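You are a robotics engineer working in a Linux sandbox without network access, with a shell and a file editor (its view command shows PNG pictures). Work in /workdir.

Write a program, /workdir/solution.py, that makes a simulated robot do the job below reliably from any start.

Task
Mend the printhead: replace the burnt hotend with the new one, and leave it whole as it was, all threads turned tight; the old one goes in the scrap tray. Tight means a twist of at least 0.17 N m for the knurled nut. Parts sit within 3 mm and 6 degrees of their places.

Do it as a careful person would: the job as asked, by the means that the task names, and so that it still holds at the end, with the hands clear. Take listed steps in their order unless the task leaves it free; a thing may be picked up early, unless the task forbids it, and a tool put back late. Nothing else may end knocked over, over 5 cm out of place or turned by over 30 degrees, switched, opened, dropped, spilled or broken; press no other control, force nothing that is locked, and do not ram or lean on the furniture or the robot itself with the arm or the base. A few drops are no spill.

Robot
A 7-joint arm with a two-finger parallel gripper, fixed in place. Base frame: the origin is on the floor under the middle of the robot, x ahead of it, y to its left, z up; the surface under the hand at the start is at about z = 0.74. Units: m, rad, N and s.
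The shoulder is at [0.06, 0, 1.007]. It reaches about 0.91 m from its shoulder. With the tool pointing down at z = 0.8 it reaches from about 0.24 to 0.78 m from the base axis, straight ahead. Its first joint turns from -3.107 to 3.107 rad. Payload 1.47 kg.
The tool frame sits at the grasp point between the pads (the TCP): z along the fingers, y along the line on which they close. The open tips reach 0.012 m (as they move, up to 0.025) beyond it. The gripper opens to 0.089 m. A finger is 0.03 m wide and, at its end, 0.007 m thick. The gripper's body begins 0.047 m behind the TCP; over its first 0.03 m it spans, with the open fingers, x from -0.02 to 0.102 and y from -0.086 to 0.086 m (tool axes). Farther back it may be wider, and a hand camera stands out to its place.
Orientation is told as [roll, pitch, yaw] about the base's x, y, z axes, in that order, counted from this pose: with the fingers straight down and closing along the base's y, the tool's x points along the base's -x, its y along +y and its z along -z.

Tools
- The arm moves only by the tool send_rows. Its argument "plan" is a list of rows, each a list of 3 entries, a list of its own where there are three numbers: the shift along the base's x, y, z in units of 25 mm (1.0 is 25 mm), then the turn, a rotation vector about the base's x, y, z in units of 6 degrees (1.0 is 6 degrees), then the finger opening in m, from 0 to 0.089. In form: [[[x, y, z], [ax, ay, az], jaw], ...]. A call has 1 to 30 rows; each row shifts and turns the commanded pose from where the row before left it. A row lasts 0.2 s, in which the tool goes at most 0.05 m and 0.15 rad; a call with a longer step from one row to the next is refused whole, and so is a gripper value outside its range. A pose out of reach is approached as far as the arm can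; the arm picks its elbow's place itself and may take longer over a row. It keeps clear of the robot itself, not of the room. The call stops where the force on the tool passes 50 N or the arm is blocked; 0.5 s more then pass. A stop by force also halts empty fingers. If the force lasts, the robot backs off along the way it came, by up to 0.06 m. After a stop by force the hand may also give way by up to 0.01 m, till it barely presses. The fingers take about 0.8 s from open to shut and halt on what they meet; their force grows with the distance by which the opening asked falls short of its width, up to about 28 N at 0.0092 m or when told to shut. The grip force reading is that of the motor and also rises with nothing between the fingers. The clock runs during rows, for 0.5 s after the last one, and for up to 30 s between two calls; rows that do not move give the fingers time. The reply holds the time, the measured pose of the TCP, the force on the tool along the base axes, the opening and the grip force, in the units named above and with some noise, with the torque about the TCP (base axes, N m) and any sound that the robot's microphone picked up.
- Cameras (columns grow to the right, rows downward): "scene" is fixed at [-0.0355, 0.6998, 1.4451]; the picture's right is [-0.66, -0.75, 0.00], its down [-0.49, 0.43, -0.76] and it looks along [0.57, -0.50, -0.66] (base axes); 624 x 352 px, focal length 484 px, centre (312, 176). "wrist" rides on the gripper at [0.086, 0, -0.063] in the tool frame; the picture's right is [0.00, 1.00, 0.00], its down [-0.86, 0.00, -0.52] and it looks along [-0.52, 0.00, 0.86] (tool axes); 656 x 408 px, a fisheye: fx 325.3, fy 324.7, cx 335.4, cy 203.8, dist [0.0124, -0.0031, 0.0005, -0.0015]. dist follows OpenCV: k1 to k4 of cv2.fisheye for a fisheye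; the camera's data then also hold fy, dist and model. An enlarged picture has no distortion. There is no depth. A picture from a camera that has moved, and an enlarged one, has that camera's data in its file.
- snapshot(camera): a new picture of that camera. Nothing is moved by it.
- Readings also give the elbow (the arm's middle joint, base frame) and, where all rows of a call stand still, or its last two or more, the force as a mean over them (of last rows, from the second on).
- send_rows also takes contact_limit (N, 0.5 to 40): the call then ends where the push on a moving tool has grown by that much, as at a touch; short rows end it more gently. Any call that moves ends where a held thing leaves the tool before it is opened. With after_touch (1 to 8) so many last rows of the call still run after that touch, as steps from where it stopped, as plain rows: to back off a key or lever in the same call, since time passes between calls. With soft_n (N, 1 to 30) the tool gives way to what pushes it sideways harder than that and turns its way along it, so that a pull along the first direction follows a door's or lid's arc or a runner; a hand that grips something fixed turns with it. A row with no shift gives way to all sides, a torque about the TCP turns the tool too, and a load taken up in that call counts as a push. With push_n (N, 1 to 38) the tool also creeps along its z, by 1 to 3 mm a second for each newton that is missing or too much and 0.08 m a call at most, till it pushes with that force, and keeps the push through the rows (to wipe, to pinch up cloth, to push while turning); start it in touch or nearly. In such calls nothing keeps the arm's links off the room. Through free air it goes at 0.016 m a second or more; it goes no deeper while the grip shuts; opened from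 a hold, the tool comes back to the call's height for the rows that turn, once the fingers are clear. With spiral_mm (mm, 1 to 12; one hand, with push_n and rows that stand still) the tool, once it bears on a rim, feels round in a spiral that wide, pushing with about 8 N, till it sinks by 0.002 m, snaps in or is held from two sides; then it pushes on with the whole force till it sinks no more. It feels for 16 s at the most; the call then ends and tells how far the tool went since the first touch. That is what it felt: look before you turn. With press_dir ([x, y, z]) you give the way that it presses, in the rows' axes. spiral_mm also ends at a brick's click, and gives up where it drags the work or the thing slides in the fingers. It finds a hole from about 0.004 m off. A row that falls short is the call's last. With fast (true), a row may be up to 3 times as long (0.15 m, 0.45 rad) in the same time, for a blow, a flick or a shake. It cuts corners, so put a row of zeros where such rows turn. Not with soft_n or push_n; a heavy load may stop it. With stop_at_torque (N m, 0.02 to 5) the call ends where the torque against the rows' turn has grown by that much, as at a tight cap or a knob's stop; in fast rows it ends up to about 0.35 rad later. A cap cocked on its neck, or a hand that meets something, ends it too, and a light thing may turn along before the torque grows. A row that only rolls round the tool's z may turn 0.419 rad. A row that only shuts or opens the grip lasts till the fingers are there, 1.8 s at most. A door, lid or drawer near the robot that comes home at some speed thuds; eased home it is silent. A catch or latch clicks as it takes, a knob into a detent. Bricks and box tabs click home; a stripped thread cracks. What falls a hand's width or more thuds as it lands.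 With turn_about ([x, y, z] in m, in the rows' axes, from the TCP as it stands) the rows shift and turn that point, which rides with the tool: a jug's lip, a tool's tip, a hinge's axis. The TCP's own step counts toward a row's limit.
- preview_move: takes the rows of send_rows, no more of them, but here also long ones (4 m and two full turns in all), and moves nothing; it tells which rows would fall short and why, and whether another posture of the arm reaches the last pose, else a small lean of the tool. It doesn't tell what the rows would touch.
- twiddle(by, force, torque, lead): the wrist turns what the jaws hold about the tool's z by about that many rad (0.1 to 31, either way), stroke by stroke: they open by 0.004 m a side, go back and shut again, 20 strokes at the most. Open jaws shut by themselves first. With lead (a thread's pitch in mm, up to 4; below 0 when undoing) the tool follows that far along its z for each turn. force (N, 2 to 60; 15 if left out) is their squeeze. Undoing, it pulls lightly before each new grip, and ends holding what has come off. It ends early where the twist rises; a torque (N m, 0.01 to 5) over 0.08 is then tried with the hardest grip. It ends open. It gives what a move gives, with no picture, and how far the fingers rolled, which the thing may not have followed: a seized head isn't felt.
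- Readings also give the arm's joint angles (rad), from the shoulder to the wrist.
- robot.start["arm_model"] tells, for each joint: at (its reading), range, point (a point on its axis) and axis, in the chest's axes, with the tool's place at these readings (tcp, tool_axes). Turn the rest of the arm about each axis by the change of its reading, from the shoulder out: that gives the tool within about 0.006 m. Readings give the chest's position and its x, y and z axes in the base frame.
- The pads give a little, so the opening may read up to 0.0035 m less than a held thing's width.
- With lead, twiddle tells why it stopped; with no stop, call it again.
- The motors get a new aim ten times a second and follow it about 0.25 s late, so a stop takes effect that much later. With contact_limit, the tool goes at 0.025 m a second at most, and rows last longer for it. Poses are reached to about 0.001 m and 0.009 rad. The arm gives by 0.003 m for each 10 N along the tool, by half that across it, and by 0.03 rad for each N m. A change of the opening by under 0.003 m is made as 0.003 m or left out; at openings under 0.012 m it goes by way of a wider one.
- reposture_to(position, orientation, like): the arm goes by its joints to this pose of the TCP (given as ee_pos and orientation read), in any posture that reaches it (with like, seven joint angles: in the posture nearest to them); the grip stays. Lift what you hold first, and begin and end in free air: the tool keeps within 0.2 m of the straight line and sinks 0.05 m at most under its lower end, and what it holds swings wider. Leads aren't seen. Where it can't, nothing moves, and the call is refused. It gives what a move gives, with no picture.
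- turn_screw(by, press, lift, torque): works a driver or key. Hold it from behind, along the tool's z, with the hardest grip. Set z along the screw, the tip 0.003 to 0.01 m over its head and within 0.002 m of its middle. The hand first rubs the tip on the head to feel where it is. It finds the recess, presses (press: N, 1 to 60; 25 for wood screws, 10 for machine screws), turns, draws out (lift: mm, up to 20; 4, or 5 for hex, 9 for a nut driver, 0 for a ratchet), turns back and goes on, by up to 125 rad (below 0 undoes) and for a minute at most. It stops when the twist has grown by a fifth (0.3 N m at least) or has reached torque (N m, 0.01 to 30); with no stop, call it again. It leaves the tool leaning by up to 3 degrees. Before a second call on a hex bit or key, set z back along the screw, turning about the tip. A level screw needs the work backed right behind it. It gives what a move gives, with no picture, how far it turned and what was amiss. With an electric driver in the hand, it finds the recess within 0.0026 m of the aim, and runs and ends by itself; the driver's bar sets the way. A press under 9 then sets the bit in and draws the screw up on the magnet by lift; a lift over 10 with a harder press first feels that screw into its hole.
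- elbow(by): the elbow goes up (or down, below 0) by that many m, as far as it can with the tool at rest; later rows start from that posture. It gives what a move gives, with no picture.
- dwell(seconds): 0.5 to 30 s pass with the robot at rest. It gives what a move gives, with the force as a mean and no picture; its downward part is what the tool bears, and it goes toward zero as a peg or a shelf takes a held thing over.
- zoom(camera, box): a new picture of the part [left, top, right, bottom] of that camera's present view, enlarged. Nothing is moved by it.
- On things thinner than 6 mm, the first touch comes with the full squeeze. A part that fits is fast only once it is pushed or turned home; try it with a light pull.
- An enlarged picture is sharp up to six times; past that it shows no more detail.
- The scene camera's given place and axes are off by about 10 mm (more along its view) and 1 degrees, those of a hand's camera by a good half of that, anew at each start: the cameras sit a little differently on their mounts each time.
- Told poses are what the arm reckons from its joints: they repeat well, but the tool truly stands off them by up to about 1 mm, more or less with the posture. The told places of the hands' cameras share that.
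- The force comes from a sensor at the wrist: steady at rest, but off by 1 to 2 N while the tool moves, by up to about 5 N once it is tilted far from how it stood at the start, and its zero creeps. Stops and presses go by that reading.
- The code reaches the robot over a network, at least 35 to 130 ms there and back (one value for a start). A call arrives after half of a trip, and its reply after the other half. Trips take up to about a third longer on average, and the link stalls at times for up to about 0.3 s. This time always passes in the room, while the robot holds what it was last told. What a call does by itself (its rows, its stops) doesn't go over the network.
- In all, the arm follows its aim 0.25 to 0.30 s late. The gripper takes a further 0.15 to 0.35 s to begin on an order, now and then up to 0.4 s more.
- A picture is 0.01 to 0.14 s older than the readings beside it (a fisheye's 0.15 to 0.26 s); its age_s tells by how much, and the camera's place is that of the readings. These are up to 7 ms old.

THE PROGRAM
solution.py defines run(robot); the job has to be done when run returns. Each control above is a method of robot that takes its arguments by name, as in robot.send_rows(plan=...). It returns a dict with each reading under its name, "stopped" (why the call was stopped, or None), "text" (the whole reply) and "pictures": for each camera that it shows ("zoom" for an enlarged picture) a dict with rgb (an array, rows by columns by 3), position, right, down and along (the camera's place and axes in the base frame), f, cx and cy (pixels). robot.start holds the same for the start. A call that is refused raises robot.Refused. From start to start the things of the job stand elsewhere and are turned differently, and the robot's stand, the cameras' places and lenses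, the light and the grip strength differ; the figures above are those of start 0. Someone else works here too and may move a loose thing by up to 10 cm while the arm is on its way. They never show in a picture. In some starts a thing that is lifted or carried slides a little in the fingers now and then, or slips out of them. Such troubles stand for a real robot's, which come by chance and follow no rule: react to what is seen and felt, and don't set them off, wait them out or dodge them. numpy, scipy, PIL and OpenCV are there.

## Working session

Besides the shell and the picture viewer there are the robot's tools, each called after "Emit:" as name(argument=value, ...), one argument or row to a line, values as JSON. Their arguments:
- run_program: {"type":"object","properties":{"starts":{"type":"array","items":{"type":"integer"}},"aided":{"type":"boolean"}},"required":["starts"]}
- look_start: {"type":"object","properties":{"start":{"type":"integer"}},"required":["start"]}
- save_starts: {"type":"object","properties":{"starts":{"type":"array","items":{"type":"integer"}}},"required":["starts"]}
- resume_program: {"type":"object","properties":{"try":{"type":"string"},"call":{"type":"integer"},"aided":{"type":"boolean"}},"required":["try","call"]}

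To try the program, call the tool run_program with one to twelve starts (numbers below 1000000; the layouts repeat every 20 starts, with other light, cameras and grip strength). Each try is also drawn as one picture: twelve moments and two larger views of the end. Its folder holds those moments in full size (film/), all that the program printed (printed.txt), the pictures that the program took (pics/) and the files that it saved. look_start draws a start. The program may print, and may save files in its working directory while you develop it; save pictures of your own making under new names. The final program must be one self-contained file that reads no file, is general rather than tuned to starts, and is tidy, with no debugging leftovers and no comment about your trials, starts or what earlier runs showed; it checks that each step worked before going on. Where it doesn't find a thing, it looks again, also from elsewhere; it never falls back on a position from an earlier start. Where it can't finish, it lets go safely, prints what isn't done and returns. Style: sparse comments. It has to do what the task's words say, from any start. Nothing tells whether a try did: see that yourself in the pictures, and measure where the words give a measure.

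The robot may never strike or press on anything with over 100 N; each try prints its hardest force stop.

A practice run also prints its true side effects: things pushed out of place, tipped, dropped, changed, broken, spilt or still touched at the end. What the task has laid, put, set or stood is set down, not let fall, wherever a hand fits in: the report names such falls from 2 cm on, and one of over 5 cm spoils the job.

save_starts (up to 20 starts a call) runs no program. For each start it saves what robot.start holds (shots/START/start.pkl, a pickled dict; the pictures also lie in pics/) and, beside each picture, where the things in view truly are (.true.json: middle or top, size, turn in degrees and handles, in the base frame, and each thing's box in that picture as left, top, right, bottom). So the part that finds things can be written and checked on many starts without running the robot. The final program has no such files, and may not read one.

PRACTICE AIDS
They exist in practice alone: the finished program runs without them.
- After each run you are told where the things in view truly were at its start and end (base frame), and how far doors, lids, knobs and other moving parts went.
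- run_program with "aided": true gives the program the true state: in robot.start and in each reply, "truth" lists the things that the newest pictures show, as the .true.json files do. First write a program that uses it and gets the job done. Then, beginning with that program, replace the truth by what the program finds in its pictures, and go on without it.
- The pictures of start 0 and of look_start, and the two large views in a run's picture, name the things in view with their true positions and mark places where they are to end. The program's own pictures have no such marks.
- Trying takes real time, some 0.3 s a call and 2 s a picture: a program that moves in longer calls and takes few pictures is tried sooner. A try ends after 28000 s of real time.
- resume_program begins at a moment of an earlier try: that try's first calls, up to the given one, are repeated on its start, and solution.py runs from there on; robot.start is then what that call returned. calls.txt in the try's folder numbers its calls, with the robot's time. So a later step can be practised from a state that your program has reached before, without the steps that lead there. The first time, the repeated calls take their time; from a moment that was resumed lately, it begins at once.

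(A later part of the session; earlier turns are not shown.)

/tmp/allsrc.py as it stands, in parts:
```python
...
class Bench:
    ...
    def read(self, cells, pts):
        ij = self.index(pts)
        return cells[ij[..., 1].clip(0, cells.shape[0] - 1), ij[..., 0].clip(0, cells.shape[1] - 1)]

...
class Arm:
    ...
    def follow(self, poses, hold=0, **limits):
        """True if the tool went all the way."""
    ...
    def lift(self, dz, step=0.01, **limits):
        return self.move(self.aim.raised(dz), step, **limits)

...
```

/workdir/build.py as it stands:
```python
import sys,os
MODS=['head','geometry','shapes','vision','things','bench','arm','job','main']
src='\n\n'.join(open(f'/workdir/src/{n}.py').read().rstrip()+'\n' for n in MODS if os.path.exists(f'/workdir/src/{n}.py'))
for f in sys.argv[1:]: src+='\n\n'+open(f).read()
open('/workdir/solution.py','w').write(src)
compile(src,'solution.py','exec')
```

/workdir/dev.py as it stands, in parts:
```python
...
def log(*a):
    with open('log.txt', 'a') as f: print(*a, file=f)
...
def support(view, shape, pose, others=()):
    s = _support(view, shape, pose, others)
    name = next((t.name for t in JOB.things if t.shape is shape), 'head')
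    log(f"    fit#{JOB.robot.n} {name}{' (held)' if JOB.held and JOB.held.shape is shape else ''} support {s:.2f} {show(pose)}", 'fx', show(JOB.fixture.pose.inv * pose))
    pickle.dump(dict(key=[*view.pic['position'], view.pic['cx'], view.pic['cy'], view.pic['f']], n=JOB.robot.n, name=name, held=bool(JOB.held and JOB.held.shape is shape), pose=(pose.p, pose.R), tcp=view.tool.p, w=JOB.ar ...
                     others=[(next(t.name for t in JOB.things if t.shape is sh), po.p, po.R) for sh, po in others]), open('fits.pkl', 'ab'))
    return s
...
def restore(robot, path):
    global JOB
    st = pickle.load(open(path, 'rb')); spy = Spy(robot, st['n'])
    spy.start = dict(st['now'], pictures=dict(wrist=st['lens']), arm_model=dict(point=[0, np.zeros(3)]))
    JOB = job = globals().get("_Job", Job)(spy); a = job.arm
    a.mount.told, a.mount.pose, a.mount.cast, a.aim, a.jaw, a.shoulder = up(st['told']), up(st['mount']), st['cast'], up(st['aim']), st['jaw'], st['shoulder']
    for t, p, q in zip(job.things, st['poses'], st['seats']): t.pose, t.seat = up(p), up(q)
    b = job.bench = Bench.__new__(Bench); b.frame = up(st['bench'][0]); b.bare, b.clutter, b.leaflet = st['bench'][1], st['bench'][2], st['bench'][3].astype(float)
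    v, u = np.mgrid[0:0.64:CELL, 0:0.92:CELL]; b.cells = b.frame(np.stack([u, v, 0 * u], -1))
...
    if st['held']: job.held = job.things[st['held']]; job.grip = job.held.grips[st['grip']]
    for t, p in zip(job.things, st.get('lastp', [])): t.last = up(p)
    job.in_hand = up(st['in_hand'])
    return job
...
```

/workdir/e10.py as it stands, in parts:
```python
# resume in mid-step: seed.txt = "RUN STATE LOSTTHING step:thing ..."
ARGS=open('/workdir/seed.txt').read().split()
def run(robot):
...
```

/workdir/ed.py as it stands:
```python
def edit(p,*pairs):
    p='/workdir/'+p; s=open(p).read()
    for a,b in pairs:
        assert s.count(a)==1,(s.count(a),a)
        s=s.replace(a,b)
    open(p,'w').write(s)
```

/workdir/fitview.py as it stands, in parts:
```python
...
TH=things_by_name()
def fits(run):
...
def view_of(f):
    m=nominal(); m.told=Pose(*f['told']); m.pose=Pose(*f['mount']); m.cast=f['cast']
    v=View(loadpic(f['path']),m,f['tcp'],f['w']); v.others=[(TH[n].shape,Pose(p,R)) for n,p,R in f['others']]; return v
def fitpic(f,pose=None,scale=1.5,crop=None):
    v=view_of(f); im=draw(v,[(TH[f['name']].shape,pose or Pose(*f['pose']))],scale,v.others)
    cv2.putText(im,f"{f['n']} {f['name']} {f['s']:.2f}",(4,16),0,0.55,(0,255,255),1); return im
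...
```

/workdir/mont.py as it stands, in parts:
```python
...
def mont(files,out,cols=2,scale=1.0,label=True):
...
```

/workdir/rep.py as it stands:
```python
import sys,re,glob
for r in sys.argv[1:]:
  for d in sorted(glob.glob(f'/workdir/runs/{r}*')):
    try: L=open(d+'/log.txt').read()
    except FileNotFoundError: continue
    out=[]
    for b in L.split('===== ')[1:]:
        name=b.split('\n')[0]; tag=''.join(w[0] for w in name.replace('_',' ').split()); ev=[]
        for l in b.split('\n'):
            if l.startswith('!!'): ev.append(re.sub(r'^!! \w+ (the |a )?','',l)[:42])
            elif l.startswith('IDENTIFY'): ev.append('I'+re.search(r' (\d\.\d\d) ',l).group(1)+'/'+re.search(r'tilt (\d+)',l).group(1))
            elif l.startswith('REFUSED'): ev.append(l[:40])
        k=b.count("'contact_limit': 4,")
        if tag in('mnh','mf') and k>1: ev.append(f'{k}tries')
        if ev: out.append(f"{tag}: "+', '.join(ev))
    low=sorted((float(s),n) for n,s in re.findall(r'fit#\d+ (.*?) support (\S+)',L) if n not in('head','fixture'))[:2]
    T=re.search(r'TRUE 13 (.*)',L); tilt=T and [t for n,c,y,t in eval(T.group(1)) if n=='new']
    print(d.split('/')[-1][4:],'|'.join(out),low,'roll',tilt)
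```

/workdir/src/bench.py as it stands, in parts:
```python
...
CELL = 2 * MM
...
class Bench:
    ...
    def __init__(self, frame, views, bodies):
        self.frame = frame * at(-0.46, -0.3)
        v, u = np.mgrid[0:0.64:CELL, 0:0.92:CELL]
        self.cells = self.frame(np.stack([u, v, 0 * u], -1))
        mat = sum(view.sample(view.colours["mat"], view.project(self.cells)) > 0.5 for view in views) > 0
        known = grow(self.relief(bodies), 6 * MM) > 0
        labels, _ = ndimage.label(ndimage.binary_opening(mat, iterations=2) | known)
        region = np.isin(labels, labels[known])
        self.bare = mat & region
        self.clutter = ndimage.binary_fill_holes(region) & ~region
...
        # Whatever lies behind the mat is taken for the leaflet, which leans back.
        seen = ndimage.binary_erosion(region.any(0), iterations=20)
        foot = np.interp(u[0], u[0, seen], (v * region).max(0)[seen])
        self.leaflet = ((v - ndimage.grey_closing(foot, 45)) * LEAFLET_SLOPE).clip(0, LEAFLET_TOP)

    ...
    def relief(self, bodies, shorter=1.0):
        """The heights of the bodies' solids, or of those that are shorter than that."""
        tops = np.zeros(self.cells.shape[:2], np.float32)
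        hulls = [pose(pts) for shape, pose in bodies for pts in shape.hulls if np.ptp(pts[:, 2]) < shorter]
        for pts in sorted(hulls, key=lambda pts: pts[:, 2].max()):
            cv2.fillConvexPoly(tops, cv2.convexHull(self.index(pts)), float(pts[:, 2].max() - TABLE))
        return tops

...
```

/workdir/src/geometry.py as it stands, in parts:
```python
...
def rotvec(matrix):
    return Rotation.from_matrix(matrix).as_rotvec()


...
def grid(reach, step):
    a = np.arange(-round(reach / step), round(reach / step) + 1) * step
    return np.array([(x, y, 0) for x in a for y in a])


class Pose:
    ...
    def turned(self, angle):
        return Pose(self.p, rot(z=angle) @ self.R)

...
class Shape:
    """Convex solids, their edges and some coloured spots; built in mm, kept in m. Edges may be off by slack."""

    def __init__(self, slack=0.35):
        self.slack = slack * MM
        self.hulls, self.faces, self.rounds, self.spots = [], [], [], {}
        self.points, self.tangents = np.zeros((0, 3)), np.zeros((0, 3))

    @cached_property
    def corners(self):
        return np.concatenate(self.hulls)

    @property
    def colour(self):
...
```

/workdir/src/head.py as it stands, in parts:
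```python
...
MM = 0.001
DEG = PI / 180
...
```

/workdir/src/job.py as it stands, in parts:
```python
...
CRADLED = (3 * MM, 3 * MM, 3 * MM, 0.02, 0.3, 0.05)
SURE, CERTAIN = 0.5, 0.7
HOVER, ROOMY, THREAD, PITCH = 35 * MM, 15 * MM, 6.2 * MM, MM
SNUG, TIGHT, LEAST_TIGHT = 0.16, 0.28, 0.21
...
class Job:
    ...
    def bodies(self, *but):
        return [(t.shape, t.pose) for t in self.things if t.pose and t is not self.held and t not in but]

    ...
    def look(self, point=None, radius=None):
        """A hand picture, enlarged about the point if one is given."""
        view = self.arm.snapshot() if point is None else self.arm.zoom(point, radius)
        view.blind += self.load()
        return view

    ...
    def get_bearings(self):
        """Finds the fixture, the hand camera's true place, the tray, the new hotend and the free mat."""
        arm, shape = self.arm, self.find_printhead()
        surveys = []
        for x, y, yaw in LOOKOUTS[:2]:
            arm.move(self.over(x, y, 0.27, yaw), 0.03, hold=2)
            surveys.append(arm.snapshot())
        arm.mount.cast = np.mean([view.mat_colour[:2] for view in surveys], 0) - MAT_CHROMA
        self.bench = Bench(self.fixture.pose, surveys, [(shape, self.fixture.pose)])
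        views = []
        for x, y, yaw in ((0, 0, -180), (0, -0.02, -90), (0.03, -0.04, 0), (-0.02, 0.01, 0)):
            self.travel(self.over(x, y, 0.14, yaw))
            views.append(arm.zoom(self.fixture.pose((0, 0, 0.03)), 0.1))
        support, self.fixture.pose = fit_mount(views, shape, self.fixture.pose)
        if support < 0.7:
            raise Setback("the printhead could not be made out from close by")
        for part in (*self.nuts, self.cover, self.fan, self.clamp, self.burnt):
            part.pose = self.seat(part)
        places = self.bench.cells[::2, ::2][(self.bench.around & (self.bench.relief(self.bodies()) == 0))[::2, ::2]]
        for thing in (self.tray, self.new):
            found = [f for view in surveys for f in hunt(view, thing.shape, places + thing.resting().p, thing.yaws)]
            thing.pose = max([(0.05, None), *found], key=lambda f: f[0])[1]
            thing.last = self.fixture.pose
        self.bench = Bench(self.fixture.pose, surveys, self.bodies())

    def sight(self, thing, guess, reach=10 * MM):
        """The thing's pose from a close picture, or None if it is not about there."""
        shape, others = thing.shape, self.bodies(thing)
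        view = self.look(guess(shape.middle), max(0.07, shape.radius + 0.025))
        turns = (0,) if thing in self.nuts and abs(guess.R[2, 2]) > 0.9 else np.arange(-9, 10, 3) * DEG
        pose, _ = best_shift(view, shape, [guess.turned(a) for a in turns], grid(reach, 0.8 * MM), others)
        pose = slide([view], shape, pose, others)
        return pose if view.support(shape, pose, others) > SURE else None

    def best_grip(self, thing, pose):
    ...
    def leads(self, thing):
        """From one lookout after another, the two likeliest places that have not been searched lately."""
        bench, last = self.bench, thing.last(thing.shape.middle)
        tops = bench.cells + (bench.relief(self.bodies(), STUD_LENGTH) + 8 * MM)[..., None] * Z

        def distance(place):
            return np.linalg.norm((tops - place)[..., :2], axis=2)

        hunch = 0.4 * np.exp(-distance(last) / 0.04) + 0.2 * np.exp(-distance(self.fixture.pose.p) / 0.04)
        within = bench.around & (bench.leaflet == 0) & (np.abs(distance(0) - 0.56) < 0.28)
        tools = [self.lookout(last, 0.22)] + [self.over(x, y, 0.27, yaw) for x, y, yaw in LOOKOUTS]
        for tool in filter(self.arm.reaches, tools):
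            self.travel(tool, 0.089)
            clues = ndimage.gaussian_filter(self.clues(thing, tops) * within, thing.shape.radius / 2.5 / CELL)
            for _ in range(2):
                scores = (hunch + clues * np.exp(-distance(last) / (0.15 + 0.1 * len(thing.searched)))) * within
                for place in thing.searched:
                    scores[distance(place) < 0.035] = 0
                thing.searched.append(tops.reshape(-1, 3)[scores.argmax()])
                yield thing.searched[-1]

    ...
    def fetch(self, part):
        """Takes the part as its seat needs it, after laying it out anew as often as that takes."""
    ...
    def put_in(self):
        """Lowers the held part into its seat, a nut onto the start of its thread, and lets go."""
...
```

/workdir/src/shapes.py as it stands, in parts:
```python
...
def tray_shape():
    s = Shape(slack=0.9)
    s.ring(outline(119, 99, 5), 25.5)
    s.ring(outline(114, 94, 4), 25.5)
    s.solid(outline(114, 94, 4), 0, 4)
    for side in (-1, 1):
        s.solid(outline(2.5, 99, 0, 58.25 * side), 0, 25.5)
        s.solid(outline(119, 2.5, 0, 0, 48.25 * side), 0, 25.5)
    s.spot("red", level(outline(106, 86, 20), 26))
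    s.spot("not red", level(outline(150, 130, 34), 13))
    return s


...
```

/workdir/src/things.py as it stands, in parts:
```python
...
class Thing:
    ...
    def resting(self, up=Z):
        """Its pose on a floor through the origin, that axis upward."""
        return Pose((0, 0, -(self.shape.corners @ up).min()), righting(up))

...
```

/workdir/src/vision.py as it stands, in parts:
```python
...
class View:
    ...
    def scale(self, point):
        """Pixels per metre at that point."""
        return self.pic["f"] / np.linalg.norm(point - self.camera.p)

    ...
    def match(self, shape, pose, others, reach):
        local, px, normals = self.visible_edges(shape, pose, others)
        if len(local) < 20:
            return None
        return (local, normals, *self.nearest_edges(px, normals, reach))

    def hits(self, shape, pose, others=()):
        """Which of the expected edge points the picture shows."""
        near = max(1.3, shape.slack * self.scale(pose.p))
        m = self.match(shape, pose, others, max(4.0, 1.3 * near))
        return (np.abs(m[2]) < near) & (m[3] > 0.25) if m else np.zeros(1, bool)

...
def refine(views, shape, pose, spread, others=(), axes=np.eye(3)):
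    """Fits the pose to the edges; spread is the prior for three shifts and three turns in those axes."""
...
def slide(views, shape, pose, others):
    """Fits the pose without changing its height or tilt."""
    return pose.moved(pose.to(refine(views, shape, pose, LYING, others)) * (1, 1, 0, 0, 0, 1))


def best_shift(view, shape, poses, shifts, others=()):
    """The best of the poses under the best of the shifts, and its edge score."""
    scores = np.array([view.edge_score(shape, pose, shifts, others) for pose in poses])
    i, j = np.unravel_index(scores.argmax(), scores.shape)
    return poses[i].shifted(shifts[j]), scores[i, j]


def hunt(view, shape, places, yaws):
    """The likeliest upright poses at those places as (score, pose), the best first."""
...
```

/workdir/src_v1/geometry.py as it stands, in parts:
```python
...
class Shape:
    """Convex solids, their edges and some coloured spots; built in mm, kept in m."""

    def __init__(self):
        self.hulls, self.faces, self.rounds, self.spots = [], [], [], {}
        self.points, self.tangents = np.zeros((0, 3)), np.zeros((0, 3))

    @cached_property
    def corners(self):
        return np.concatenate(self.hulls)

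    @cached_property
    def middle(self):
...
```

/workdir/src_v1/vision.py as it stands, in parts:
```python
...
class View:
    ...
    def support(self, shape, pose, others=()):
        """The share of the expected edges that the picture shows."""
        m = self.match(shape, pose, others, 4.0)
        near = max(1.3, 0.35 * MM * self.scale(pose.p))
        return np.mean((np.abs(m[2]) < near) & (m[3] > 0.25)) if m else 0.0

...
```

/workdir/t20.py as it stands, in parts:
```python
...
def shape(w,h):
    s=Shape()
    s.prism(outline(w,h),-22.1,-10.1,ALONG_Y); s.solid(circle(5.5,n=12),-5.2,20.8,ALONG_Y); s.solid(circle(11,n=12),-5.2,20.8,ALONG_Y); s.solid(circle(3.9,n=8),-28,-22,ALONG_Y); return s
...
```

Emit:
run_program(
  starts=[50,51,53,54,55,56,58,59,60,62],
  aided=true,
)

```text
start 50: the program ran to its end; ended at 971 s after 698 calls; force stops 0; side effects: none; picture: runs/040_start50/film.png
truly, at the start (base frame, m): new hotend middle [0.347, 0.421, 0.751], turned -160.0 degrees; purple clamp middle [0.244, 0.484, 0.774], turned -45.0 degrees; black fan middle [0.244, 0.484, 0.793], turned -45.0 degrees; grey fan cover middle [0.244, 0.484, 0.798], turned -45.0 degrees; knurled nut middle [0.221, 0.508, 0.813], turned -45.0 degrees; knurled nut middle [0.267, 0.461, 0.813], turned -45.0 degrees; burnt hotend middle [0.239, 0.479, 0.769], turned -45.0 degrees; scrap tray top [0.104, 0.541, 0.744], turned -13.0 degrees; scrap tray middle [0.104, 0.541, 0.753], turned -13.0 degrees
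truly, at the end (base frame, m): new hotend middle [0.239, 0.479, 0.769], turned -45.0 degrees; purple clamp middle [0.244, 0.484, 0.774], turned -45.0 degrees; black fan middle [0.244, 0.485, 0.793], turned -45.0 degrees; grey fan cover middle [0.244, 0.484, 0.798], turned -45.0 degrees; knurled nut middle [0.221, 0.508, 0.813], turned -93.0 degrees; knurled nut middle [0.267, 0.461, 0.813], turned -85.0 degrees; burnt hotend middle [0.102, 0.538, 0.755], turned 62.0 degrees; scrap tray top [0.104, 0.541, 0.744], turned -13.0 degrees; scrap tray middle [0.104, 0.541, 0.753], turned -13.0 degrees; leaflet middle [0.466, 0.558, 0.873], turned -52.0 degrees
The hotend is replaced and both nuts are tight.

start 51: the program ran to its end; ended at 565 s after 393 calls; force stops 0; side effects: none; picture: runs/040_start51/film.png
truly, at the start (base frame, m): new hotend middle [0.195, 0.355, 0.751], turned 51.0 degrees; purple clamp middle [0.208, 0.52, 0.774], turned -45.0 degrees; black fan middle [0.208, 0.52, 0.793], turned -45.0 degrees; grey fan cover middle [0.208, 0.52, 0.798], turned -45.0 degrees; knurled nut middle [0.185, 0.543, 0.813], turned -45.0 degrees; knurled nut middle [0.232, 0.496, 0.813], turned -45.0 degrees; burnt hotend middle [0.203, 0.514, 0.769], turned -45.0 degrees; scrap tray top [0.135, 0.762, 0.744], turned -26.0 degrees
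truly, at the end (base frame, m): new hotend middle [0.195, 0.355, 0.751], turned 51.0 degrees; purple clamp middle [0.061, 0.491, 0.756], turned -45.0 degrees; black fan middle [0.316, 0.362, 0.747], turned -45.0 degrees; grey fan cover middle [0.055, 0.621, 0.748], turned -45.0 degrees; knurled nut middle [0.126, 0.44, 0.747], turned -14.0 degrees; knurled nut middle [0.123, 0.575, 0.747], turned -112.0 degrees; burnt hotend middle [0.271, 0.421, 0.751], turned -45.0 degrees; scrap tray top [0.135, 0.762, 0.744], turned -26.0 degrees; leaflet middle [0.381, 0.574, 0.873], turned -39.0 degrees; scrap tray middle [0.135, 0.762, 0.753], turned -26.0 degrees
Stopped: the scrap tray has moved. Not done: put the burnt hotend in the scrap tray; fit the new hotend; fit the clamp; fit the fan; fit the fan cover; screw the right nut on tight; screw the left nut on tight.

start 53: the program ran to its end; ended at 1037 s after 698 calls; force stops 0; side effects: none; picture: runs/040_start53/film.png
truly, at the start (base frame, m): new hotend middle [0.573, 0.2, 0.751], turned 42.0 degrees; purple clamp middle [0.565, 0.07, 0.774], turned -90.0 degrees; black fan middle [0.565, 0.07, 0.793], turned -90.0 degrees; grey fan cover middle [0.565, 0.07, 0.798], turned -90.0 degrees; knurled nut middle [0.565, 0.103, 0.813], turned -90.0 degrees; knurled nut middle [0.565, 0.037, 0.813], turned -90.0 degrees; burnt hotend middle [0.558, 0.07, 0.769], turned -90.0 degrees; scrap tray top [0.58, 0.319, 0.744], turned -74.0 degrees
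truly, at the end (base frame, m): new hotend middle [0.558, 0.07, 0.769], turned -90.0 degrees; purple clamp middle [0.565, 0.07, 0.774], turned -90.0 degrees; black fan middle [0.565, 0.071, 0.793], turned -90.0 degrees; grey fan cover middle [0.565, 0.07, 0.798], turned -90.0 degrees; knurled nut middle [0.565, 0.103, 0.813], turned -133.0 degrees; knurled nut middle [0.565, 0.037, 0.813], turned -124.0 degrees; burnt hotend middle [0.576, 0.319, 0.755], turned 1.0 degrees; scrap tray top [0.58, 0.319, 0.744], turned -74.0 degrees; leaflet middle [0.789, 0.119, 0.873], turned -93.0 degrees; scrap tray middle [0.58, 0.319, 0.753], turned -74.0 degrees
The hotend is replaced and both nuts are tight.

start 54: the program ran to its end; ended at 1121 s after 762 calls; force stops 0; side effects: none; picture: runs/040_start54/film.png
truly, at the start (base frame, m): new hotend middle [0.374, 0.16, 0.751], turned -177.0 degrees; purple clamp middle [0.465, 0.27, 0.774], turned -90.0 degrees; black fan middle [0.465, 0.27, 0.793], turned -90.0 degrees; grey fan cover middle [0.465, 0.27, 0.798], turned -90.0 degrees; knurled nut middle [0.465, 0.303, 0.813], turned -90.0 degrees; knurled nut middle [0.465, 0.237, 0.813], turned -90.0 degrees; burnt hotend middle [0.458, 0.27, 0.769], turned -90.0 degrees; scrap tray top [0.409, 0.51, 0.744], turned -98.0 degrees; scrap tray middle [0.409, 0.51, 0.753], turned -98.0 degrees; leaflet middle [0.672, 0.211, 0.873], turned -89.0 degrees
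truly, at the end (base frame, m): new hotend middle [0.458, 0.269, 0.769], turned -90.0 degrees; purple clamp middle [0.466, 0.27, 0.774], turned -90.0 degrees; black fan middle [0.465, 0.271, 0.793], turned -90.0 degrees; grey fan cover middle [0.465, 0.27, 0.798], turned -90.0 degrees; knurled nut middle [0.465, 0.303, 0.813], turned -163.0 degrees; knurled nut middle [0.465, 0.237, 0.813], turned -149.0 degrees; burnt hotend middle [0.411, 0.507, 0.755], turned -23.0 degrees; scrap tray top [0.409, 0.51, 0.744], turned -98.0 degrees; leaflet middle [0.672, 0.211, 0.873], turned -89.0 degrees; scrap tray middle [0.409, 0.51, 0.753], turned -98.0 degrees
The hotend is replaced and both nuts are tight.

start 55: the program ran to its end; ended at 1092 s after 722 calls; force stops 0; side effects: none; picture: runs/040_start55/film.png
truly, at the start (base frame, m): new hotend middle [0.556, -0.091, 0.751], turned -39.0 degrees; purple clamp middle [0.465, 0.17, 0.774], turned -90.0 degrees; black fan middle [0.465, 0.17, 0.793], turned -90.0 degrees; grey fan cover middle [0.465, 0.17, 0.798], turned -90.0 degrees; knurled nut middle [0.465, 0.203, 0.813], turned -90.0 degrees; knurled nut middle [0.465, 0.137, 0.813], turned -90.0 degrees; burnt hotend middle [0.458, 0.17, 0.769], turned -90.0 degrees; scrap tray top [0.388, 0.381, 0.744], turned -82.0 degrees; scrap tray middle [0.388, 0.381, 0.753], turned -82.0 degrees
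truly, at the end (base frame, m): new hotend middle [0.458, 0.169, 0.769], turned -90.0 degrees; purple clamp middle [0.466, 0.17, 0.774], turned -90.0 degrees; black fan middle [0.465, 0.17, 0.793], turned -90.0 degrees; grey fan cover middle [0.465, 0.169, 0.798], turned -90.0 degrees; knurled nut middle [0.465, 0.203, 0.813], turned -143.0 degrees; knurled nut middle [0.465, 0.137, 0.813], turned -140.0 degrees; burnt hotend middle [0.392, 0.381, 0.755], turned -7.0 degrees; scrap tray top [0.388, 0.381, 0.744], turned -82.0 degrees; leaflet middle [0.672, 0.183, 0.873], turned -89.0 degrees; scrap tray middle [0.388, 0.381, 0.753], turned -82.0 degrees
The hotend is replaced and both nuts are tight.

start 56: the program ran to its end; ended at 994 s after 697 calls; force stops 0; side effects: none; picture: runs/040_start56/film.png
truly, at the start (base frame, m): new hotend middle [0.158, 0.462, 0.751], turned -91.0 degrees; purple clamp middle [0.244, 0.555, 0.774], turned -45.0 degrees; black fan middle [0.244, 0.555, 0.793], turned -45.0 degrees; grey fan cover middle [0.244, 0.555, 0.798], turned -45.0 degrees; knurled nut middle [0.221, 0.578, 0.813], turned -45.0 degrees; knurled nut middle [0.267, 0.532, 0.813], turned -45.0 degrees; burnt hotend middle [0.239, 0.55, 0.769], turned -45.0 degrees; scrap tray top [0.108, 0.644, 0.744], turned -73.0 degrees
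truly, at the end (base frame, m): new hotend middle [0.239, 0.55, 0.769], turned -45.0 degrees; purple clamp middle [0.244, 0.555, 0.774], turned -45.0 degrees; black fan middle [0.244, 0.556, 0.793], turned -45.0 degrees; grey fan cover middle [0.243, 0.555, 0.798], turned -45.0 degrees; knurled nut middle [0.221, 0.578, 0.813], turned -100.0 degrees; knurled nut middle [0.267, 0.532, 0.813], turned -92.0 degrees; burnt hotend middle [0.113, 0.645, 0.755], turned 2.0 degrees; scrap tray top [0.108, 0.644, 0.744], turned -73.0 degrees; leaflet middle [0.382, 0.719, 0.873], turned -45.0 degrees; scrap tray middle [0.108, 0.644, 0.753], turned -73.0 degrees
The hotend is replaced and both nuts are tight.

start 58: the program ran to its end; ended at 1000 s after 688 calls; force stops 0; side effects: none; picture: runs/040_start58/film.png
truly, at the start (base frame, m): new hotend middle [0.623, 0.131, 0.751], turned -78.0 degrees; purple clamp middle [0.597, 0.272, 0.774], turned -45.0 degrees; black fan middle [0.597, 0.272, 0.793], turned -45.0 degrees; grey fan cover middle [0.597, 0.272, 0.798], turned -45.0 degrees; knurled nut middle [0.574, 0.296, 0.813], turned -45.0 degrees; knurled nut middle [0.621, 0.249, 0.813], turned -45.0 degrees; burnt hotend middle [0.592, 0.267, 0.769], turned -45.0 degrees; scrap tray top [0.393, 0.401, 0.744], turned -48.0 degrees; scrap tray middle [0.393, 0.401, 0.753], turned -48.0 degrees
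truly, at the end (base frame, m): new hotend middle [0.593, 0.267, 0.769], turned -45.0 degrees; purple clamp middle [0.598, 0.273, 0.774], turned -45.0 degrees; black fan middle [0.598, 0.273, 0.793], turned -45.0 degrees; grey fan cover middle [0.598, 0.272, 0.798], turned -45.0 degrees; knurled nut middle [0.574, 0.296, 0.813], turned -59.0 degrees; knurled nut middle [0.621, 0.249, 0.813], turned -54.0 degrees; burnt hotend middle [0.389, 0.401, 0.755], turned 27.0 degrees; scrap tray top [0.393, 0.401, 0.744], turned -48.0 degrees; leaflet middle [0.754, 0.44, 0.873], turned -44.0 degrees; scrap tray middle [0.393, 0.401, 0.753], turned -48.0 degrees
The hotend is replaced and both nuts are tight.

start 59: the program ran to its end; ended at 1170 s after 796 calls; force stops 0; side effects: none; picture: runs/040_start59/film.png
truly, at the start (base frame, m): new hotend middle [0.723, -0.216, 0.751], turned 95.0 degrees; purple clamp middle [0.665, 0.02, 0.774], turned -90.0 degrees; black fan middle [0.665, 0.02, 0.793], turned -90.0 degrees; grey fan cover middle [0.665, 0.02, 0.798], turned -90.0 degrees; knurled nut middle [0.665, 0.053, 0.813], turned -90.0 degrees; knurled nut middle [0.665, -0.013, 0.813], turned -90.0 degrees; burnt hotend middle [0.657, 0.02, 0.769], turned -90.0 degrees; scrap tray top [0.702, 0.257, 0.744], turned -74.0 degrees
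truly, at the end (base frame, m): new hotend middle [0.658, 0.02, 0.769], turned -90.0 degrees; purple clamp middle [0.665, 0.021, 0.774], turned -91.0 degrees; black fan middle [0.665, 0.021, 0.793], turned -90.0 degrees; grey fan cover middle [0.665, 0.02, 0.798], turned -90.0 degrees; knurled nut middle [0.665, 0.053, 0.813], turned -126.0 degrees; knurled nut middle [0.665, -0.013, 0.813], turned -122.0 degrees; burnt hotend middle [0.698, 0.259, 0.755], turned 0.0 degrees; scrap tray top [0.702, 0.257, 0.744], turned -74.0 degrees; leaflet middle [0.882, 0.017, 0.873], turned -89.0 degrees; scrap tray middle [0.702, 0.257, 0.753], turned -74.0 degrees
The hotend is replaced and both nuts are tight.

start 60: the program ran to its end; ended at 1239 s after 893 calls; force stops 0; side effects: none; picture: runs/040_start60/film.png
truly, at the start (base frame, m): new hotend middle [0.482, 0.379, 0.751], turned 98.0 degrees; purple clamp middle [0.465, 0.27, 0.774], turned -90.0 degrees; black fan middle [0.465, 0.27, 0.793], turned -90.0 degrees; grey fan cover middle [0.465, 0.27, 0.798], turned -90.0 degrees; knurled nut middle [0.465, 0.303, 0.813], turned -90.0 degrees; knurled nut middle [0.465, 0.237, 0.813], turned -90.0 degrees; burnt hotend middle [0.458, 0.27, 0.769], turned -90.0 degrees; scrap tray top [0.453, 0.48, 0.744], turned -84.0 degrees; scrap tray middle [0.453, 0.48, 0.753], turned -84.0 degrees
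truly, at the end (base frame, m): new hotend middle [0.457, 0.27, 0.769], turned -90.0 degrees; purple clamp middle [0.466, 0.269, 0.774], turned -90.0 degrees; black fan middle [0.466, 0.27, 0.793], turned -91.0 degrees; grey fan cover middle [0.465, 0.27, 0.798], turned -90.0 degrees; knurled nut middle [0.465, 0.303, 0.813], turned -153.0 degrees; knurled nut middle [0.465, 0.237, 0.813], turned -150.0 degrees; burnt hotend middle [0.453, 0.48, 0.755], turned -9.0 degrees; scrap tray top [0.453, 0.48, 0.744], turned -84.0 degrees; leaflet middle [0.691, 0.235, 0.873], turned -88.0 degrees; scrap tray middle [0.453, 0.48, 0.753], turned -84.0 degrees
The hotend is replaced and both nuts are tight.

start 62: the program ran to its end; ended at 1045 s after 775 calls; force stops 0; side effects: none; picture: runs/040_start62/film.png
truly, at the start (base frame, m): new hotend middle [0.365, 0.189, 0.751], turned -139.0 degrees; purple clamp middle [0.465, 0.22, 0.774], turned -90.0 degrees; black fan middle [0.465, 0.22, 0.793], turned -90.0 degrees; grey fan cover middle [0.465, 0.22, 0.798], turned -90.0 degrees; knurled nut middle [0.465, 0.253, 0.813], turned -90.0 degrees; knurled nut middle [0.465, 0.187, 0.813], turned -90.0 degrees; burnt hotend middle [0.458, 0.22, 0.769], turned -90.0 degrees; scrap tray top [0.412, 0.419, 0.744], turned -115.0 degrees; leaflet middle [0.69, 0.23, 0.873], turned -87.0 degrees; scrap tray middle [0.412, 0.419, 0.753], turned -115.0 degrees
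truly, at the end (base frame, m): new hotend middle [0.457, 0.22, 0.769], turned -90.0 degrees; purple clamp middle [0.466, 0.22, 0.774], turned -90.0 degrees; black fan middle [0.466, 0.221, 0.793], turned -90.0 degrees; grey fan cover middle [0.465, 0.22, 0.798], turned -90.0 degrees; knurled nut middle [0.465, 0.253, 0.813], turned -146.0 degrees; knurled nut middle [0.465, 0.187, 0.813], turned -144.0 degrees; burnt hotend middle [0.415, 0.418, 0.755], turned -39.0 degrees; scrap tray top [0.412, 0.419, 0.744], turned -115.0 degrees; leaflet middle [0.69, 0.23, 0.873], turned -87.0 degrees; scrap tray middle [0.412, 0.419, 0.753], turned -115.0 degrees
The hotend is replaced and both nuts are tight.
```

```bash
cd /workdir; python3 rep.py 040 | cut -c1-300; grep "fit#.*scrap tray\|fit#.*burnt.*held" runs/040_start51/log.txt | cut -c1-90 | head -6; python3 - <<'E'
from fitview import *
F=[f for f in fits('040_start51') if f['name']=='scrap tray']
mont([fitpic(f,scale=.75) for f in F[:2]],'/tmp/fit.png',2)
E
```

```text
start50  [(0.62, 'clamp'), (0.68, 'clamp')] roll [3]
start51 dbh: scrap tray has moved, scrap tray has moved, scrap tray has moved, scrap tray has moved, scrap tray has moved, scrap tray has moved, scrap tray has moved, scrap tray has moved, scrap tray has moved [(0.53, 'scrap tray'), (0.65, 'scrap tray')] roll None
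start53 dbh: scrap tray has moved [(0.51, 'clamp'), (0.56, 'scrap tray')] roll [5]
start54 dbh: scrap tray has moved, scrap tray has moved|mnh: new hotend does not sit right, new hotend does not sit right, new hotend does not sit right, 4tries [(0.51, 'scrap tray'), (0.53, 'scrap tray')] roll [4]
start55 dbh: REFUSED reposture_to it found no way the|mnh: I0.90/1 [(0.44, 'new hotend'), (0.83, 'new hotend')] roll [4]
start56  [(0.65, 'clamp'), (0.75, 'clamp')] roll [2]
start58 dbh: I0.87/0 [(0.39, 'scrap tray'), (0.64, 'clamp')] roll [0]
start59 tofc: fan cover slipped out of the fingers, I0.94/0|dbh: scrap tray has moved, scrap tray has moved, scrap tray has moved, scrap tray has moved, scrap tray has moved, scrap tray has moved|mnh: I0.00/0, I0.84/0 [(0.45, 'new hotend'), (0.61, 'scrap tray')] roll [5]
start60 toc: clamp slipped out of the fingers, I0.92/5|dbh: burnt hotend slipped out of the fingers, I0.92/5, I0.67/0, I0.77/0|mnh: new hotend does not sit right, new hotend does not sit right, new hotend does not sit right, new hotend does not sit right, new hotend does not sit right, new hotend do
start62 mnh: I0.88/0, new hotend does not sit right, new hotend does not sit right, new hotend does not sit right, 4tries [(0.28, 'new hotend'), (0.69, 'clamp')] roll [2]
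    fit#345 scrap tray support 0.53 [125.7, 739.2, 740.0] yaw 162.0 tilt 0.0 fx [-212.9, 9
    fit#347 burnt hotend (held) support 0.89 [124.1, 738.1, 789.5] yaw -17.9 tilt 1.0 fx [
    fit#348 scrap tray support 0.66 [127.6, 749.1, 740.0] yaw 155.0 tilt 0.0 fx [-218.4, 1
    fit#350 scrap tray support 0.81 [126.8, 746.9, 740.0] yaw 154.8 tilt 0.0 fx [-217.5, 1
    fit#352 burnt hotend (held) support 0.88 [147.4, 742.4, 790.1] yaw -25.1 tilt 0.2 fx [
    fit#353 scrap tray support 0.81 [131.2, 754.9, 740.0] yaw 155.0 tilt 0.0 fx [-219.9, 1
```

View /tmp/fit.png

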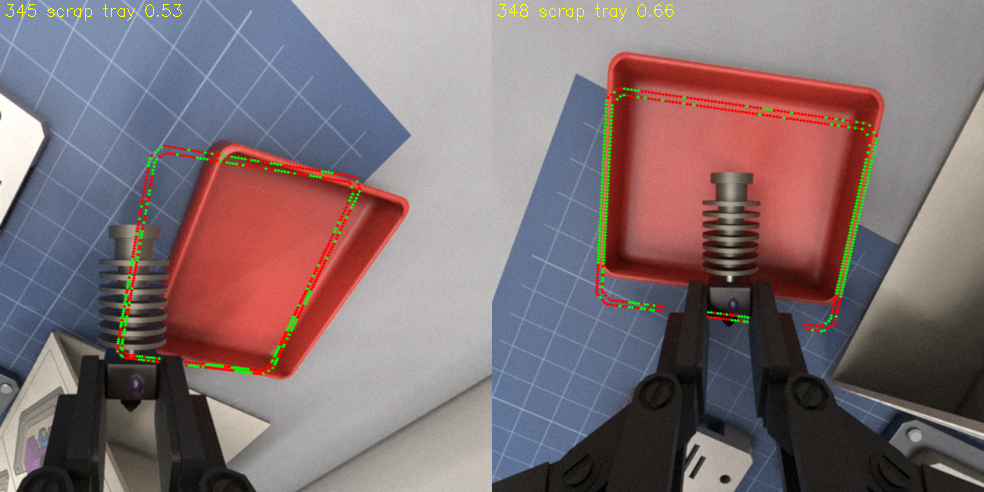

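```bash
cd /workdir && for s in 53 54 59 60 62; do echo "== $s"; awk '/===== mount new/,/TRUE 8/' runs/040_start$s/log.txt | grep -B1 "!! Setback the new hotend does\|saved 8" | grep fit# | sed 's/.*support//; s/\[[^]]*\] yaw [-0-9.]* tilt [0-9.]* fx//' | tr '\n' '|'; grep "TRUE 8" runs/040_start$s/log.txt | grep -o "'new'[^)]*"; done; cat > t28.py <<'E'
from fitview import *
import re
TH['scrap tray'].shape.slack=.35*MM
for r in ('038_start48','040_start51','040_start53','040_start54','040_start59','040_start50'):
    L=open(f'runs/{r}/log.txt').read(); T=eval(re.search(r'TRUE 1 (.*)',L).group(1)); c=[t[1] for t in T if t[0]=='tray']; o=[]
    for f in fits(r):
        if f['name']=='scrap tray' or f['name']=='clamp' and f['s']<.66:
            v=view_of(f); sh=TH[f['name']].shape; p=Pose(*f['pose'])
            q=refine([v],sh,p,(MM,MM,MM,.01,.01,.01),v.others)
            o.append(f"{f['name'][0]}{np.linalg.norm((p.p-c[0])[:2])*1e3 if c and f['name']!='clamp' else -1:.0f}:{v.support(sh,p,v.others):.2f}>{v.support(sh,q,v.others):.2f}z{(q.p-p.p)[2]*1e3:.1f}")
    print(r[4:],*o[:9])
E
python3 build.py; python3 t28.py
```

```text
== 53
 0.88  [-0.3, -6.9, 28.9] yaw -0.0 tilt 3.3|'new', [0.558, 0.07, 0.769], -90.0, 5
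== 54
 0.93  [-0.0, -7.9, 29.1] yaw -0.2 tilt 3.5| 0.91  [0.4, -6.8, 29.3] yaw -0.2 tilt 3.9| 0.92  [0.3, -8.4, 29.2] yaw 0.1 tilt 4.3| 0.91  [0.3, -7.5, 29.3] yaw -0.3 tilt 2.8|'new', [0.458, 0.269, 0.769], -90.0, 4
== 59
 0.88  [0.6, -7.2, 29.4] yaw 0.1 tilt 2.9|'new', [0.658, 0.02, 0.769], -90.0, 5
== 60
 0.91  [0.6, -7.5, 29.2] yaw 0.3 tilt 3.8| 0.89  [0.5, -7.3, 30.0] yaw 0.5 tilt 5.6| 0.92  [0.7, -7.7, 29.1] yaw 0.4 tilt 6.4| 0.90  [0.5, -7.7, 29.1] yaw -0.0 tilt 3.8| 0.88  [-0.2, -7.4, 29.5] yaw 0.6 tilt 3.6| 0.94  [-0.8, -6.8, 29.5] yaw -0.2 tilt 5.0| 0.90  [-0.8, -7.8, 28.6] yaw -0.3 tilt 3.1|'new', [0.457, 0.27, 0.769], -90.0, 3
== 62
 0.87  [0.1, -7.3, 29.4] yaw -0.2 tilt 3.7| 0.89  [0.4, -7.8, 29.3] yaw 0.3 tilt 3.5| 0.85  [0.6, -6.9, 29.5] yaw 0.7 tilt 5.2| 0.92  [-0.6, -8.3, 28.8] yaw 0.4 tilt 2.7|'new', [0.457, 0.22, 0.769], -90.0, 2
start48 s1:0.62>0.82z1.4 s1:0.47>0.97z1.3 s1:0.75>0.84z0.9 s1:0.48>0.98z1.3 s1:0.45>0.80z2.2 s1:0.58>0.85z1.4 s1:0.40>0.97z1.4 s0:0.65>0.84z1.3 s1:0.84>0.99z1.0
start51 s25:0.42>0.43z-0.2 s15:0.56>0.57z0.4 s17:0.68>0.65z-0.3 s8:0.73>0.71z0.3 s19:0.57>0.58z0.2 s8:0.73>0.73z0.0 s18:0.58>0.57z0.2 s8:0.71>0.72z0.1 s20:0.58>0.59z-0.4
start53 c-1:0.51>0.97z-1.4 s11:0.47>0.47z-0.2 s1:0.75>0.96z1.1 s1:0.70>0.87z1.1 s1:0.85>0.96z1.0
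start54 s24:0.44>0.43z-0.3 s14:0.48>0.49z-0.2 s14:0.50>0.47z-0.5 s3:0.65>0.85z0.9 s4:0.67>0.71z0.7 s1:0.76>0.98z0.8
start59 s28:0.46>0.57z1.2 s19:0.45>0.67z1.2 s28:0.52>0.64z1.1 s19:0.57>0.69z0.9 s29:0.48>0.60z1.1 s19:0.47>0.65z1.1 s26:0.50>0.64z1.2 s17:0.53>0.71z1.1 s17:0.49>0.59z1.4
start50 c-1:0.62>0.98z-0.9 s0:0.69>0.86z1.2 s0:0.93>0.98z0.6
```

```bash
cd /workdir && python3 - <<'E'
from ed import edit
edit('src/geometry.py',('''    """Convex solids, their edges and some coloured spots; built in mm, kept in m. Edges may be off by slack."""

    def __init__(self, slack=0.35):
        self.slack = slack * MM
''','''    """Convex solids, their edges and some coloured spots; built in mm, kept in m."""

    def __init__(self):
'''))
edit('src/shapes.py',('Shape(slack=0.9)','Shape()'))
edit('src/vision.py',('''        near = max(1.3, shape.slack * self.scale(pose.p))
        m = self.match(shape, pose, others, max(4.0, 1.3 * near))
''','''        m = self.match(shape, pose, others, 4.0)
        near = max(1.3, 0.35 * MM * self.scale(pose.p))
'''))
edit('src/bench.py',('''        self.around = ndimage.distance_transform_edt(~(region | self.clutter)) * CELL < 0.02
''','''        hull = cv2.convexHull(np.argwhere(region.T).astype(np.int32))
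        self.off_mat = ndimage.distance_transform_edt(cv2.fillConvexPoly(np.ones(u.shape, np.uint8), hull, 0)) * CELL
'''))
edit('src/job.py',('''        places = self.bench.cells[::2, ::2][(self.bench.around & (self.bench.relief(self.bodies()) == 0))[::2, ::2]]
        for thing in (self.tray, self.new):
            found = [f for view in surveys for f in hunt(view, thing.shape, places + thing.resting().p, thing.yaws)]
''','''        bench, free = self.bench, self.bench.relief(self.bodies()) == 0
        for thing in (self.tray, self.new):
            places = bench.cells[::2, ::2][(free & (bench.off_mat < thing.shape.radius))[::2, ::2]] + thing.resting().p
            found = [f for view in surveys for f in hunt(view, thing.shape, places, thing.yaws)]
'''),
('''within = bench.around & (bench.leaflet == 0) & (np.abs(distance(0) - 0.56) < 0.28)''',
 '''within = (bench.off_mat < thing.shape.radius) & (bench.leaflet == 0) & (np.abs(distance(0) - 0.56) < 0.28)'''),
('''        pose, _ = best_shift(view, shape, [guess.turned(a) for a in turns], grid(reach, 0.8 * MM), others)
        pose = slide([view], shape, pose, others)
        return pose if view.support(shape, pose, others) > SURE else None
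''','''        shifts = grid(30 * MM, 1.2 * MM) if thing is self.tray else grid(reach, 0.8 * MM)
        pose, _ = best_shift(view, shape, [guess.turned(a) for a in turns], shifts, others)
        pose = slide([view], shape, pose, others)
        return pose if view.support(shape, refine([view], shape, pose, NEARLY, others), others) > PLAIN else None
'''),
('''SURE, CERTAIN = 0.5, 0.7
''','''NEARLY = (MM, MM, MM, 0.01, 0.01, 0.01)
SURE, PLAIN, CERTAIN = 0.5, 0.58, 0.7
'''))
edit('dev.py',("b.around = ndimage.distance_transform_edt(~ndimage.binary_fill_holes(b.bare | b.clutter)) * CELL < 0.02","b.off_mat = ndimage.distance_transform_edt(cv2.fillConvexPoly(np.ones(u.shape, np.uint8), cv2.convexHull(np.argwhere(b.bare.T).astype(np.int32)), 0)) * CELL"))
E
cat > e11.py <<'E'
# release variants for the hotend; seed.txt = "RUN variants count"
ARGS=open('/workdir/seed.txt').read().split()
MODE=['A']; _let_go=Job.let_go
def let_go(job,pose):
    a=job.arm; m=MODE[0]
    if m in 'CD': a.lift(0.6*MM,hold=1)
    if m in 'BC':
        a.jaw=a.width+0.8*MM; a.follow([a.aim],hold=2); MODE.append(round(a.width*1e3,1))
    _let_go(job,pose)
Job.let_go=let_go
def run(robot):
    job=restore(robot,f'/workdir/runs/{ARGS[0]}/state_8.pkl'); a=job.arm; part=job.new
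    a.now=robot.start; a.aim=a.pose; a.jaw=min(.089,a.width); out={m:[] for m in ARGS[1]}
    for k in range(int(ARGS[2])):
      for m in ARGS[1]:
        MODE[:]=[m]
        try:
            job.fetch(part); job.put_in()
        except Setback as e: out[m].append('x'); continue
        view,others=job.look(part.pose(part.shape.middle),0.07),job.bodies(part)
        pose,_=best_shift(view,part.shape,[part.pose],grid(1.5*MM,0.5*MM),others)
        pose=refine([view],part.shape,pose,CRADLED,others,pose.R); view.support(part.shape,pose,others)
        t=[t['tilt'] for t in job.robot.last_truth if t['name']=='new hotend']
        log('RESULT',m,t); out[m].append(f"{t[0]}/{rotvec(part.pose.R.T@pose.R)[1]/DEG:.1f}"+''.join(f'w{w}' for w in MODE[1:]))
    for m in out: print(m,*out[m])
E
grep "saved 8" runs/040_start60/log.txt; echo "040_start60 ABCD 7" > seed.txt; python3 build.py dev.py e11.py
```

```text
== saved 8 call 545
```

Emit:
resume_program(
  try="040_start60",
  call=545,
  aided=true,
)

```text
start 60: the program ran to its end; ended at 1414 s after 626 calls; force stops 0; side effects: none; picture: runs/041_start60/film.png
truly, at the start (base frame, m): new hotend middle [0.482, 0.379, 0.751], turned 98.0 degrees; purple clamp middle [0.465, 0.27, 0.774], turned -90.0 degrees; black fan middle [0.465, 0.27, 0.793], turned -90.0 degrees; grey fan cover middle [0.465, 0.27, 0.798], turned -90.0 degrees; knurled nut middle [0.465, 0.303, 0.813], turned -90.0 degrees; knurled nut middle [0.465, 0.237, 0.813], turned -90.0 degrees; burnt hotend middle [0.458, 0.27, 0.769], turned -90.0 degrees; scrap tray top [0.453, 0.48, 0.744], turned -84.0 degrees; scrap tray middle [0.453, 0.48, 0.753], turned -84.0 degrees
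truly, at the end (base frame, m): new hotend middle [0.458, 0.269, 0.769], turned -89.0 degrees; purple clamp middle [0.463, 0.026, 0.756], turned -90.0 degrees; black fan middle [0.428, 0.114, 0.747], turned -90.0 degrees; grey fan cover middle [0.365, 0.37, 0.748], turned -90.0 degrees; knurled nut middle [0.405, 0.17, 0.747], turned -134.0 degrees; knurled nut middle [0.518, 0.169, 0.747], turned -128.0 degrees; burnt hotend middle [0.453, 0.48, 0.755], turned -9.0 degrees; scrap tray top [0.453, 0.48, 0.744], turned -84.0 degrees; scrap tray middle [0.453, 0.48, 0.753], turned -84.0 degrees; leaflet middle [0.691, 0.235, 0.873], turned -88.0 degrees
A 2/-2.7 4/-4.3 4/-3.9 0/0.1 3/-4.4 1/-1.4 2/3.1
B 1/-1.6w19.2 2/-1.9w19.2 2/-1.4w18.9 0/0.2w19.2 3/-4.0w19.2 5/-5.4w19.2 7/6.2w19.2
C 1/-1.1w18.9 0/-0.8w18.3 1/-1.0w18.9 6/-5.0w19.2 6/-5.4w19.2 2/-2.4w19.2 3/-2.4w19.2
D 1/-1.0 3/-2.8 5/4.1 0/-0.1 0/-0.5 4/-3.5 x
```

```bash
cd /workdir && python3 - <<'E'
import re,numpy as np
L=open('runs/041_start60/log.txt').read().split('\n')
rows=[];ee=None
vec=lambda s:np.array([float(x) for x in s.split(',')])
for l in L:
    m=re.search(r' t[\d.]+ \[([^\]]*)\] \[([^\]]*)\] \[([^\]]*)\]',l)
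    if m:
        ee,rp,F=map(vec,m.groups())
        if "'contact_limit': 4," in l: td=(ee,rp,F)
    m=re.search(r'fit#\d+ (.*) support \S+ .* fx \[([^\]]*)\] yaw (\S+) tilt (\S+)',l)
    if m:
        if 'held' in m[1]: h=vec(m[2]); e0=ee; r0=rp
        elif 'fixture' in m[1]: fx=vec(m[2])
        else: fin=vec(m[2])
    if l.startswith('RESULT'):
        d=(td[0]-e0)*1e3; rows.append((l.split()[1],eval(l.split()[2])[0],h[0]-fx[0]-d[1],h[2]+d[2],-td[2][1],(td[1][0]-r0[0])*57,fin[0]))
meas={'A':[-2.7,-4.3,-3.9,.1,-4.4,-1.4,3.1],'B':[-1.6,-1.9,-1.4,.2,-4,-5.4,6.2],'C':[-1.1,-.8,-1,-5,-5.4,-2.4,-2.4],'D':[-1,-2.8,4.1,-.1,-.5,-3.5]}
R=sorted((meas[r[0]].pop(0),*r) for r in rows)
for r in R: print('roll %5.1f %s true %d  lat %5.2f z %5.1f Fx %4.1f'%r[:6])
print(np.corrcoef([r[0] for r in R],[r[3] for r in R])[0,1],np.polyfit([r[3] for r in R],[r[0] for r in R],1))
E
```

```text
roll  -5.4 B true 5  lat  0.20 z  29.2 Fx  0.2
roll  -5.4 C true 6  lat -0.10 z  29.2 Fx  0.4
roll  -5.0 C true 6  lat  0.20 z  28.9 Fx  0.5
roll  -4.4 A true 3  lat  0.60 z  28.7 Fx -0.0
roll  -4.3 A true 4  lat  0.00 z  29.1 Fx  0.9
roll  -4.0 B true 3  lat -0.30 z  29.0 Fx  0.4
roll  -3.9 A true 4  lat -0.50 z  29.0 Fx  0.5
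roll  -3.5 D true 4  lat -0.30 z  29.1 Fx  0.1
roll  -2.8 D true 3  lat -0.10 z  28.9 Fx  0.4
roll  -2.7 A true 2  lat -0.10 z  28.9 Fx  0.6
roll  -2.4 C true 2  lat -0.30 z  29.3 Fx -0.1
roll  -2.4 C true 3  lat -0.30 z  29.4 Fx  0.3
roll  -1.9 B true 2  lat  0.30 z  29.0 Fx  0.1
roll  -1.6 B true 1  lat -0.30 z  29.0 Fx  0.7
roll  -1.4 A true 1  lat -0.30 z  28.9 Fx  0.1
roll  -1.4 B true 2  lat -0.10 z  28.7 Fx  1.0
roll  -1.1 C true 1  lat -0.30 z  28.9 Fx  0.8
roll  -1.0 C true 1  lat -0.40 z  29.0 Fx  0.7
roll  -1.0 D true 1  lat -0.30 z  28.9 Fx  0.2
roll  -0.8 C true 0  lat -0.20 z  29.1 Fx  0.4
roll  -0.5 D true 0  lat  0.30 z  29.5 Fx  0.6
roll  -0.1 D true 0  lat  0.20 z  29.6 Fx -0.1
roll   0.1 A true 0  lat -0.10 z  28.8 Fx  0.4
roll   0.2 B true 0  lat  0.10 z  28.9 Fx  0.4
roll   3.1 A true 2  lat  0.40 z  28.9 Fx  0.3
roll   4.1 D true 5  lat -0.50 z  29.1 Fx  0.4
roll   6.2 B true 7  lat  0.00 z  29.1 Fx -0.0
-0.04011627873926727 [-0.39049948 -1.63552218]
```

```bash
cd /workdir && python3 - <<'E'
from ed import edit
edit('e11.py',('''    if m in 'BC':
        a.jaw=a.width+0.8*MM; a.follow([a.aim],hold=2); MODE.append(round(a.width*1e3,1))''','''    if m in 'BCEFG':
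        a.jaw=a.width+dict(E=.3,F=-.1,G=-.5).get(m,.8)*MM; a.follow([a.aim],hold=2); MODE.append(f"{a.width*1e3:.1f}f{a.now['grasp_force']:.0f}")'''))
E
echo "040_start60 EFG 10" > seed.txt; python3 build.py dev.py e11.py
```

```text
(no output)
```

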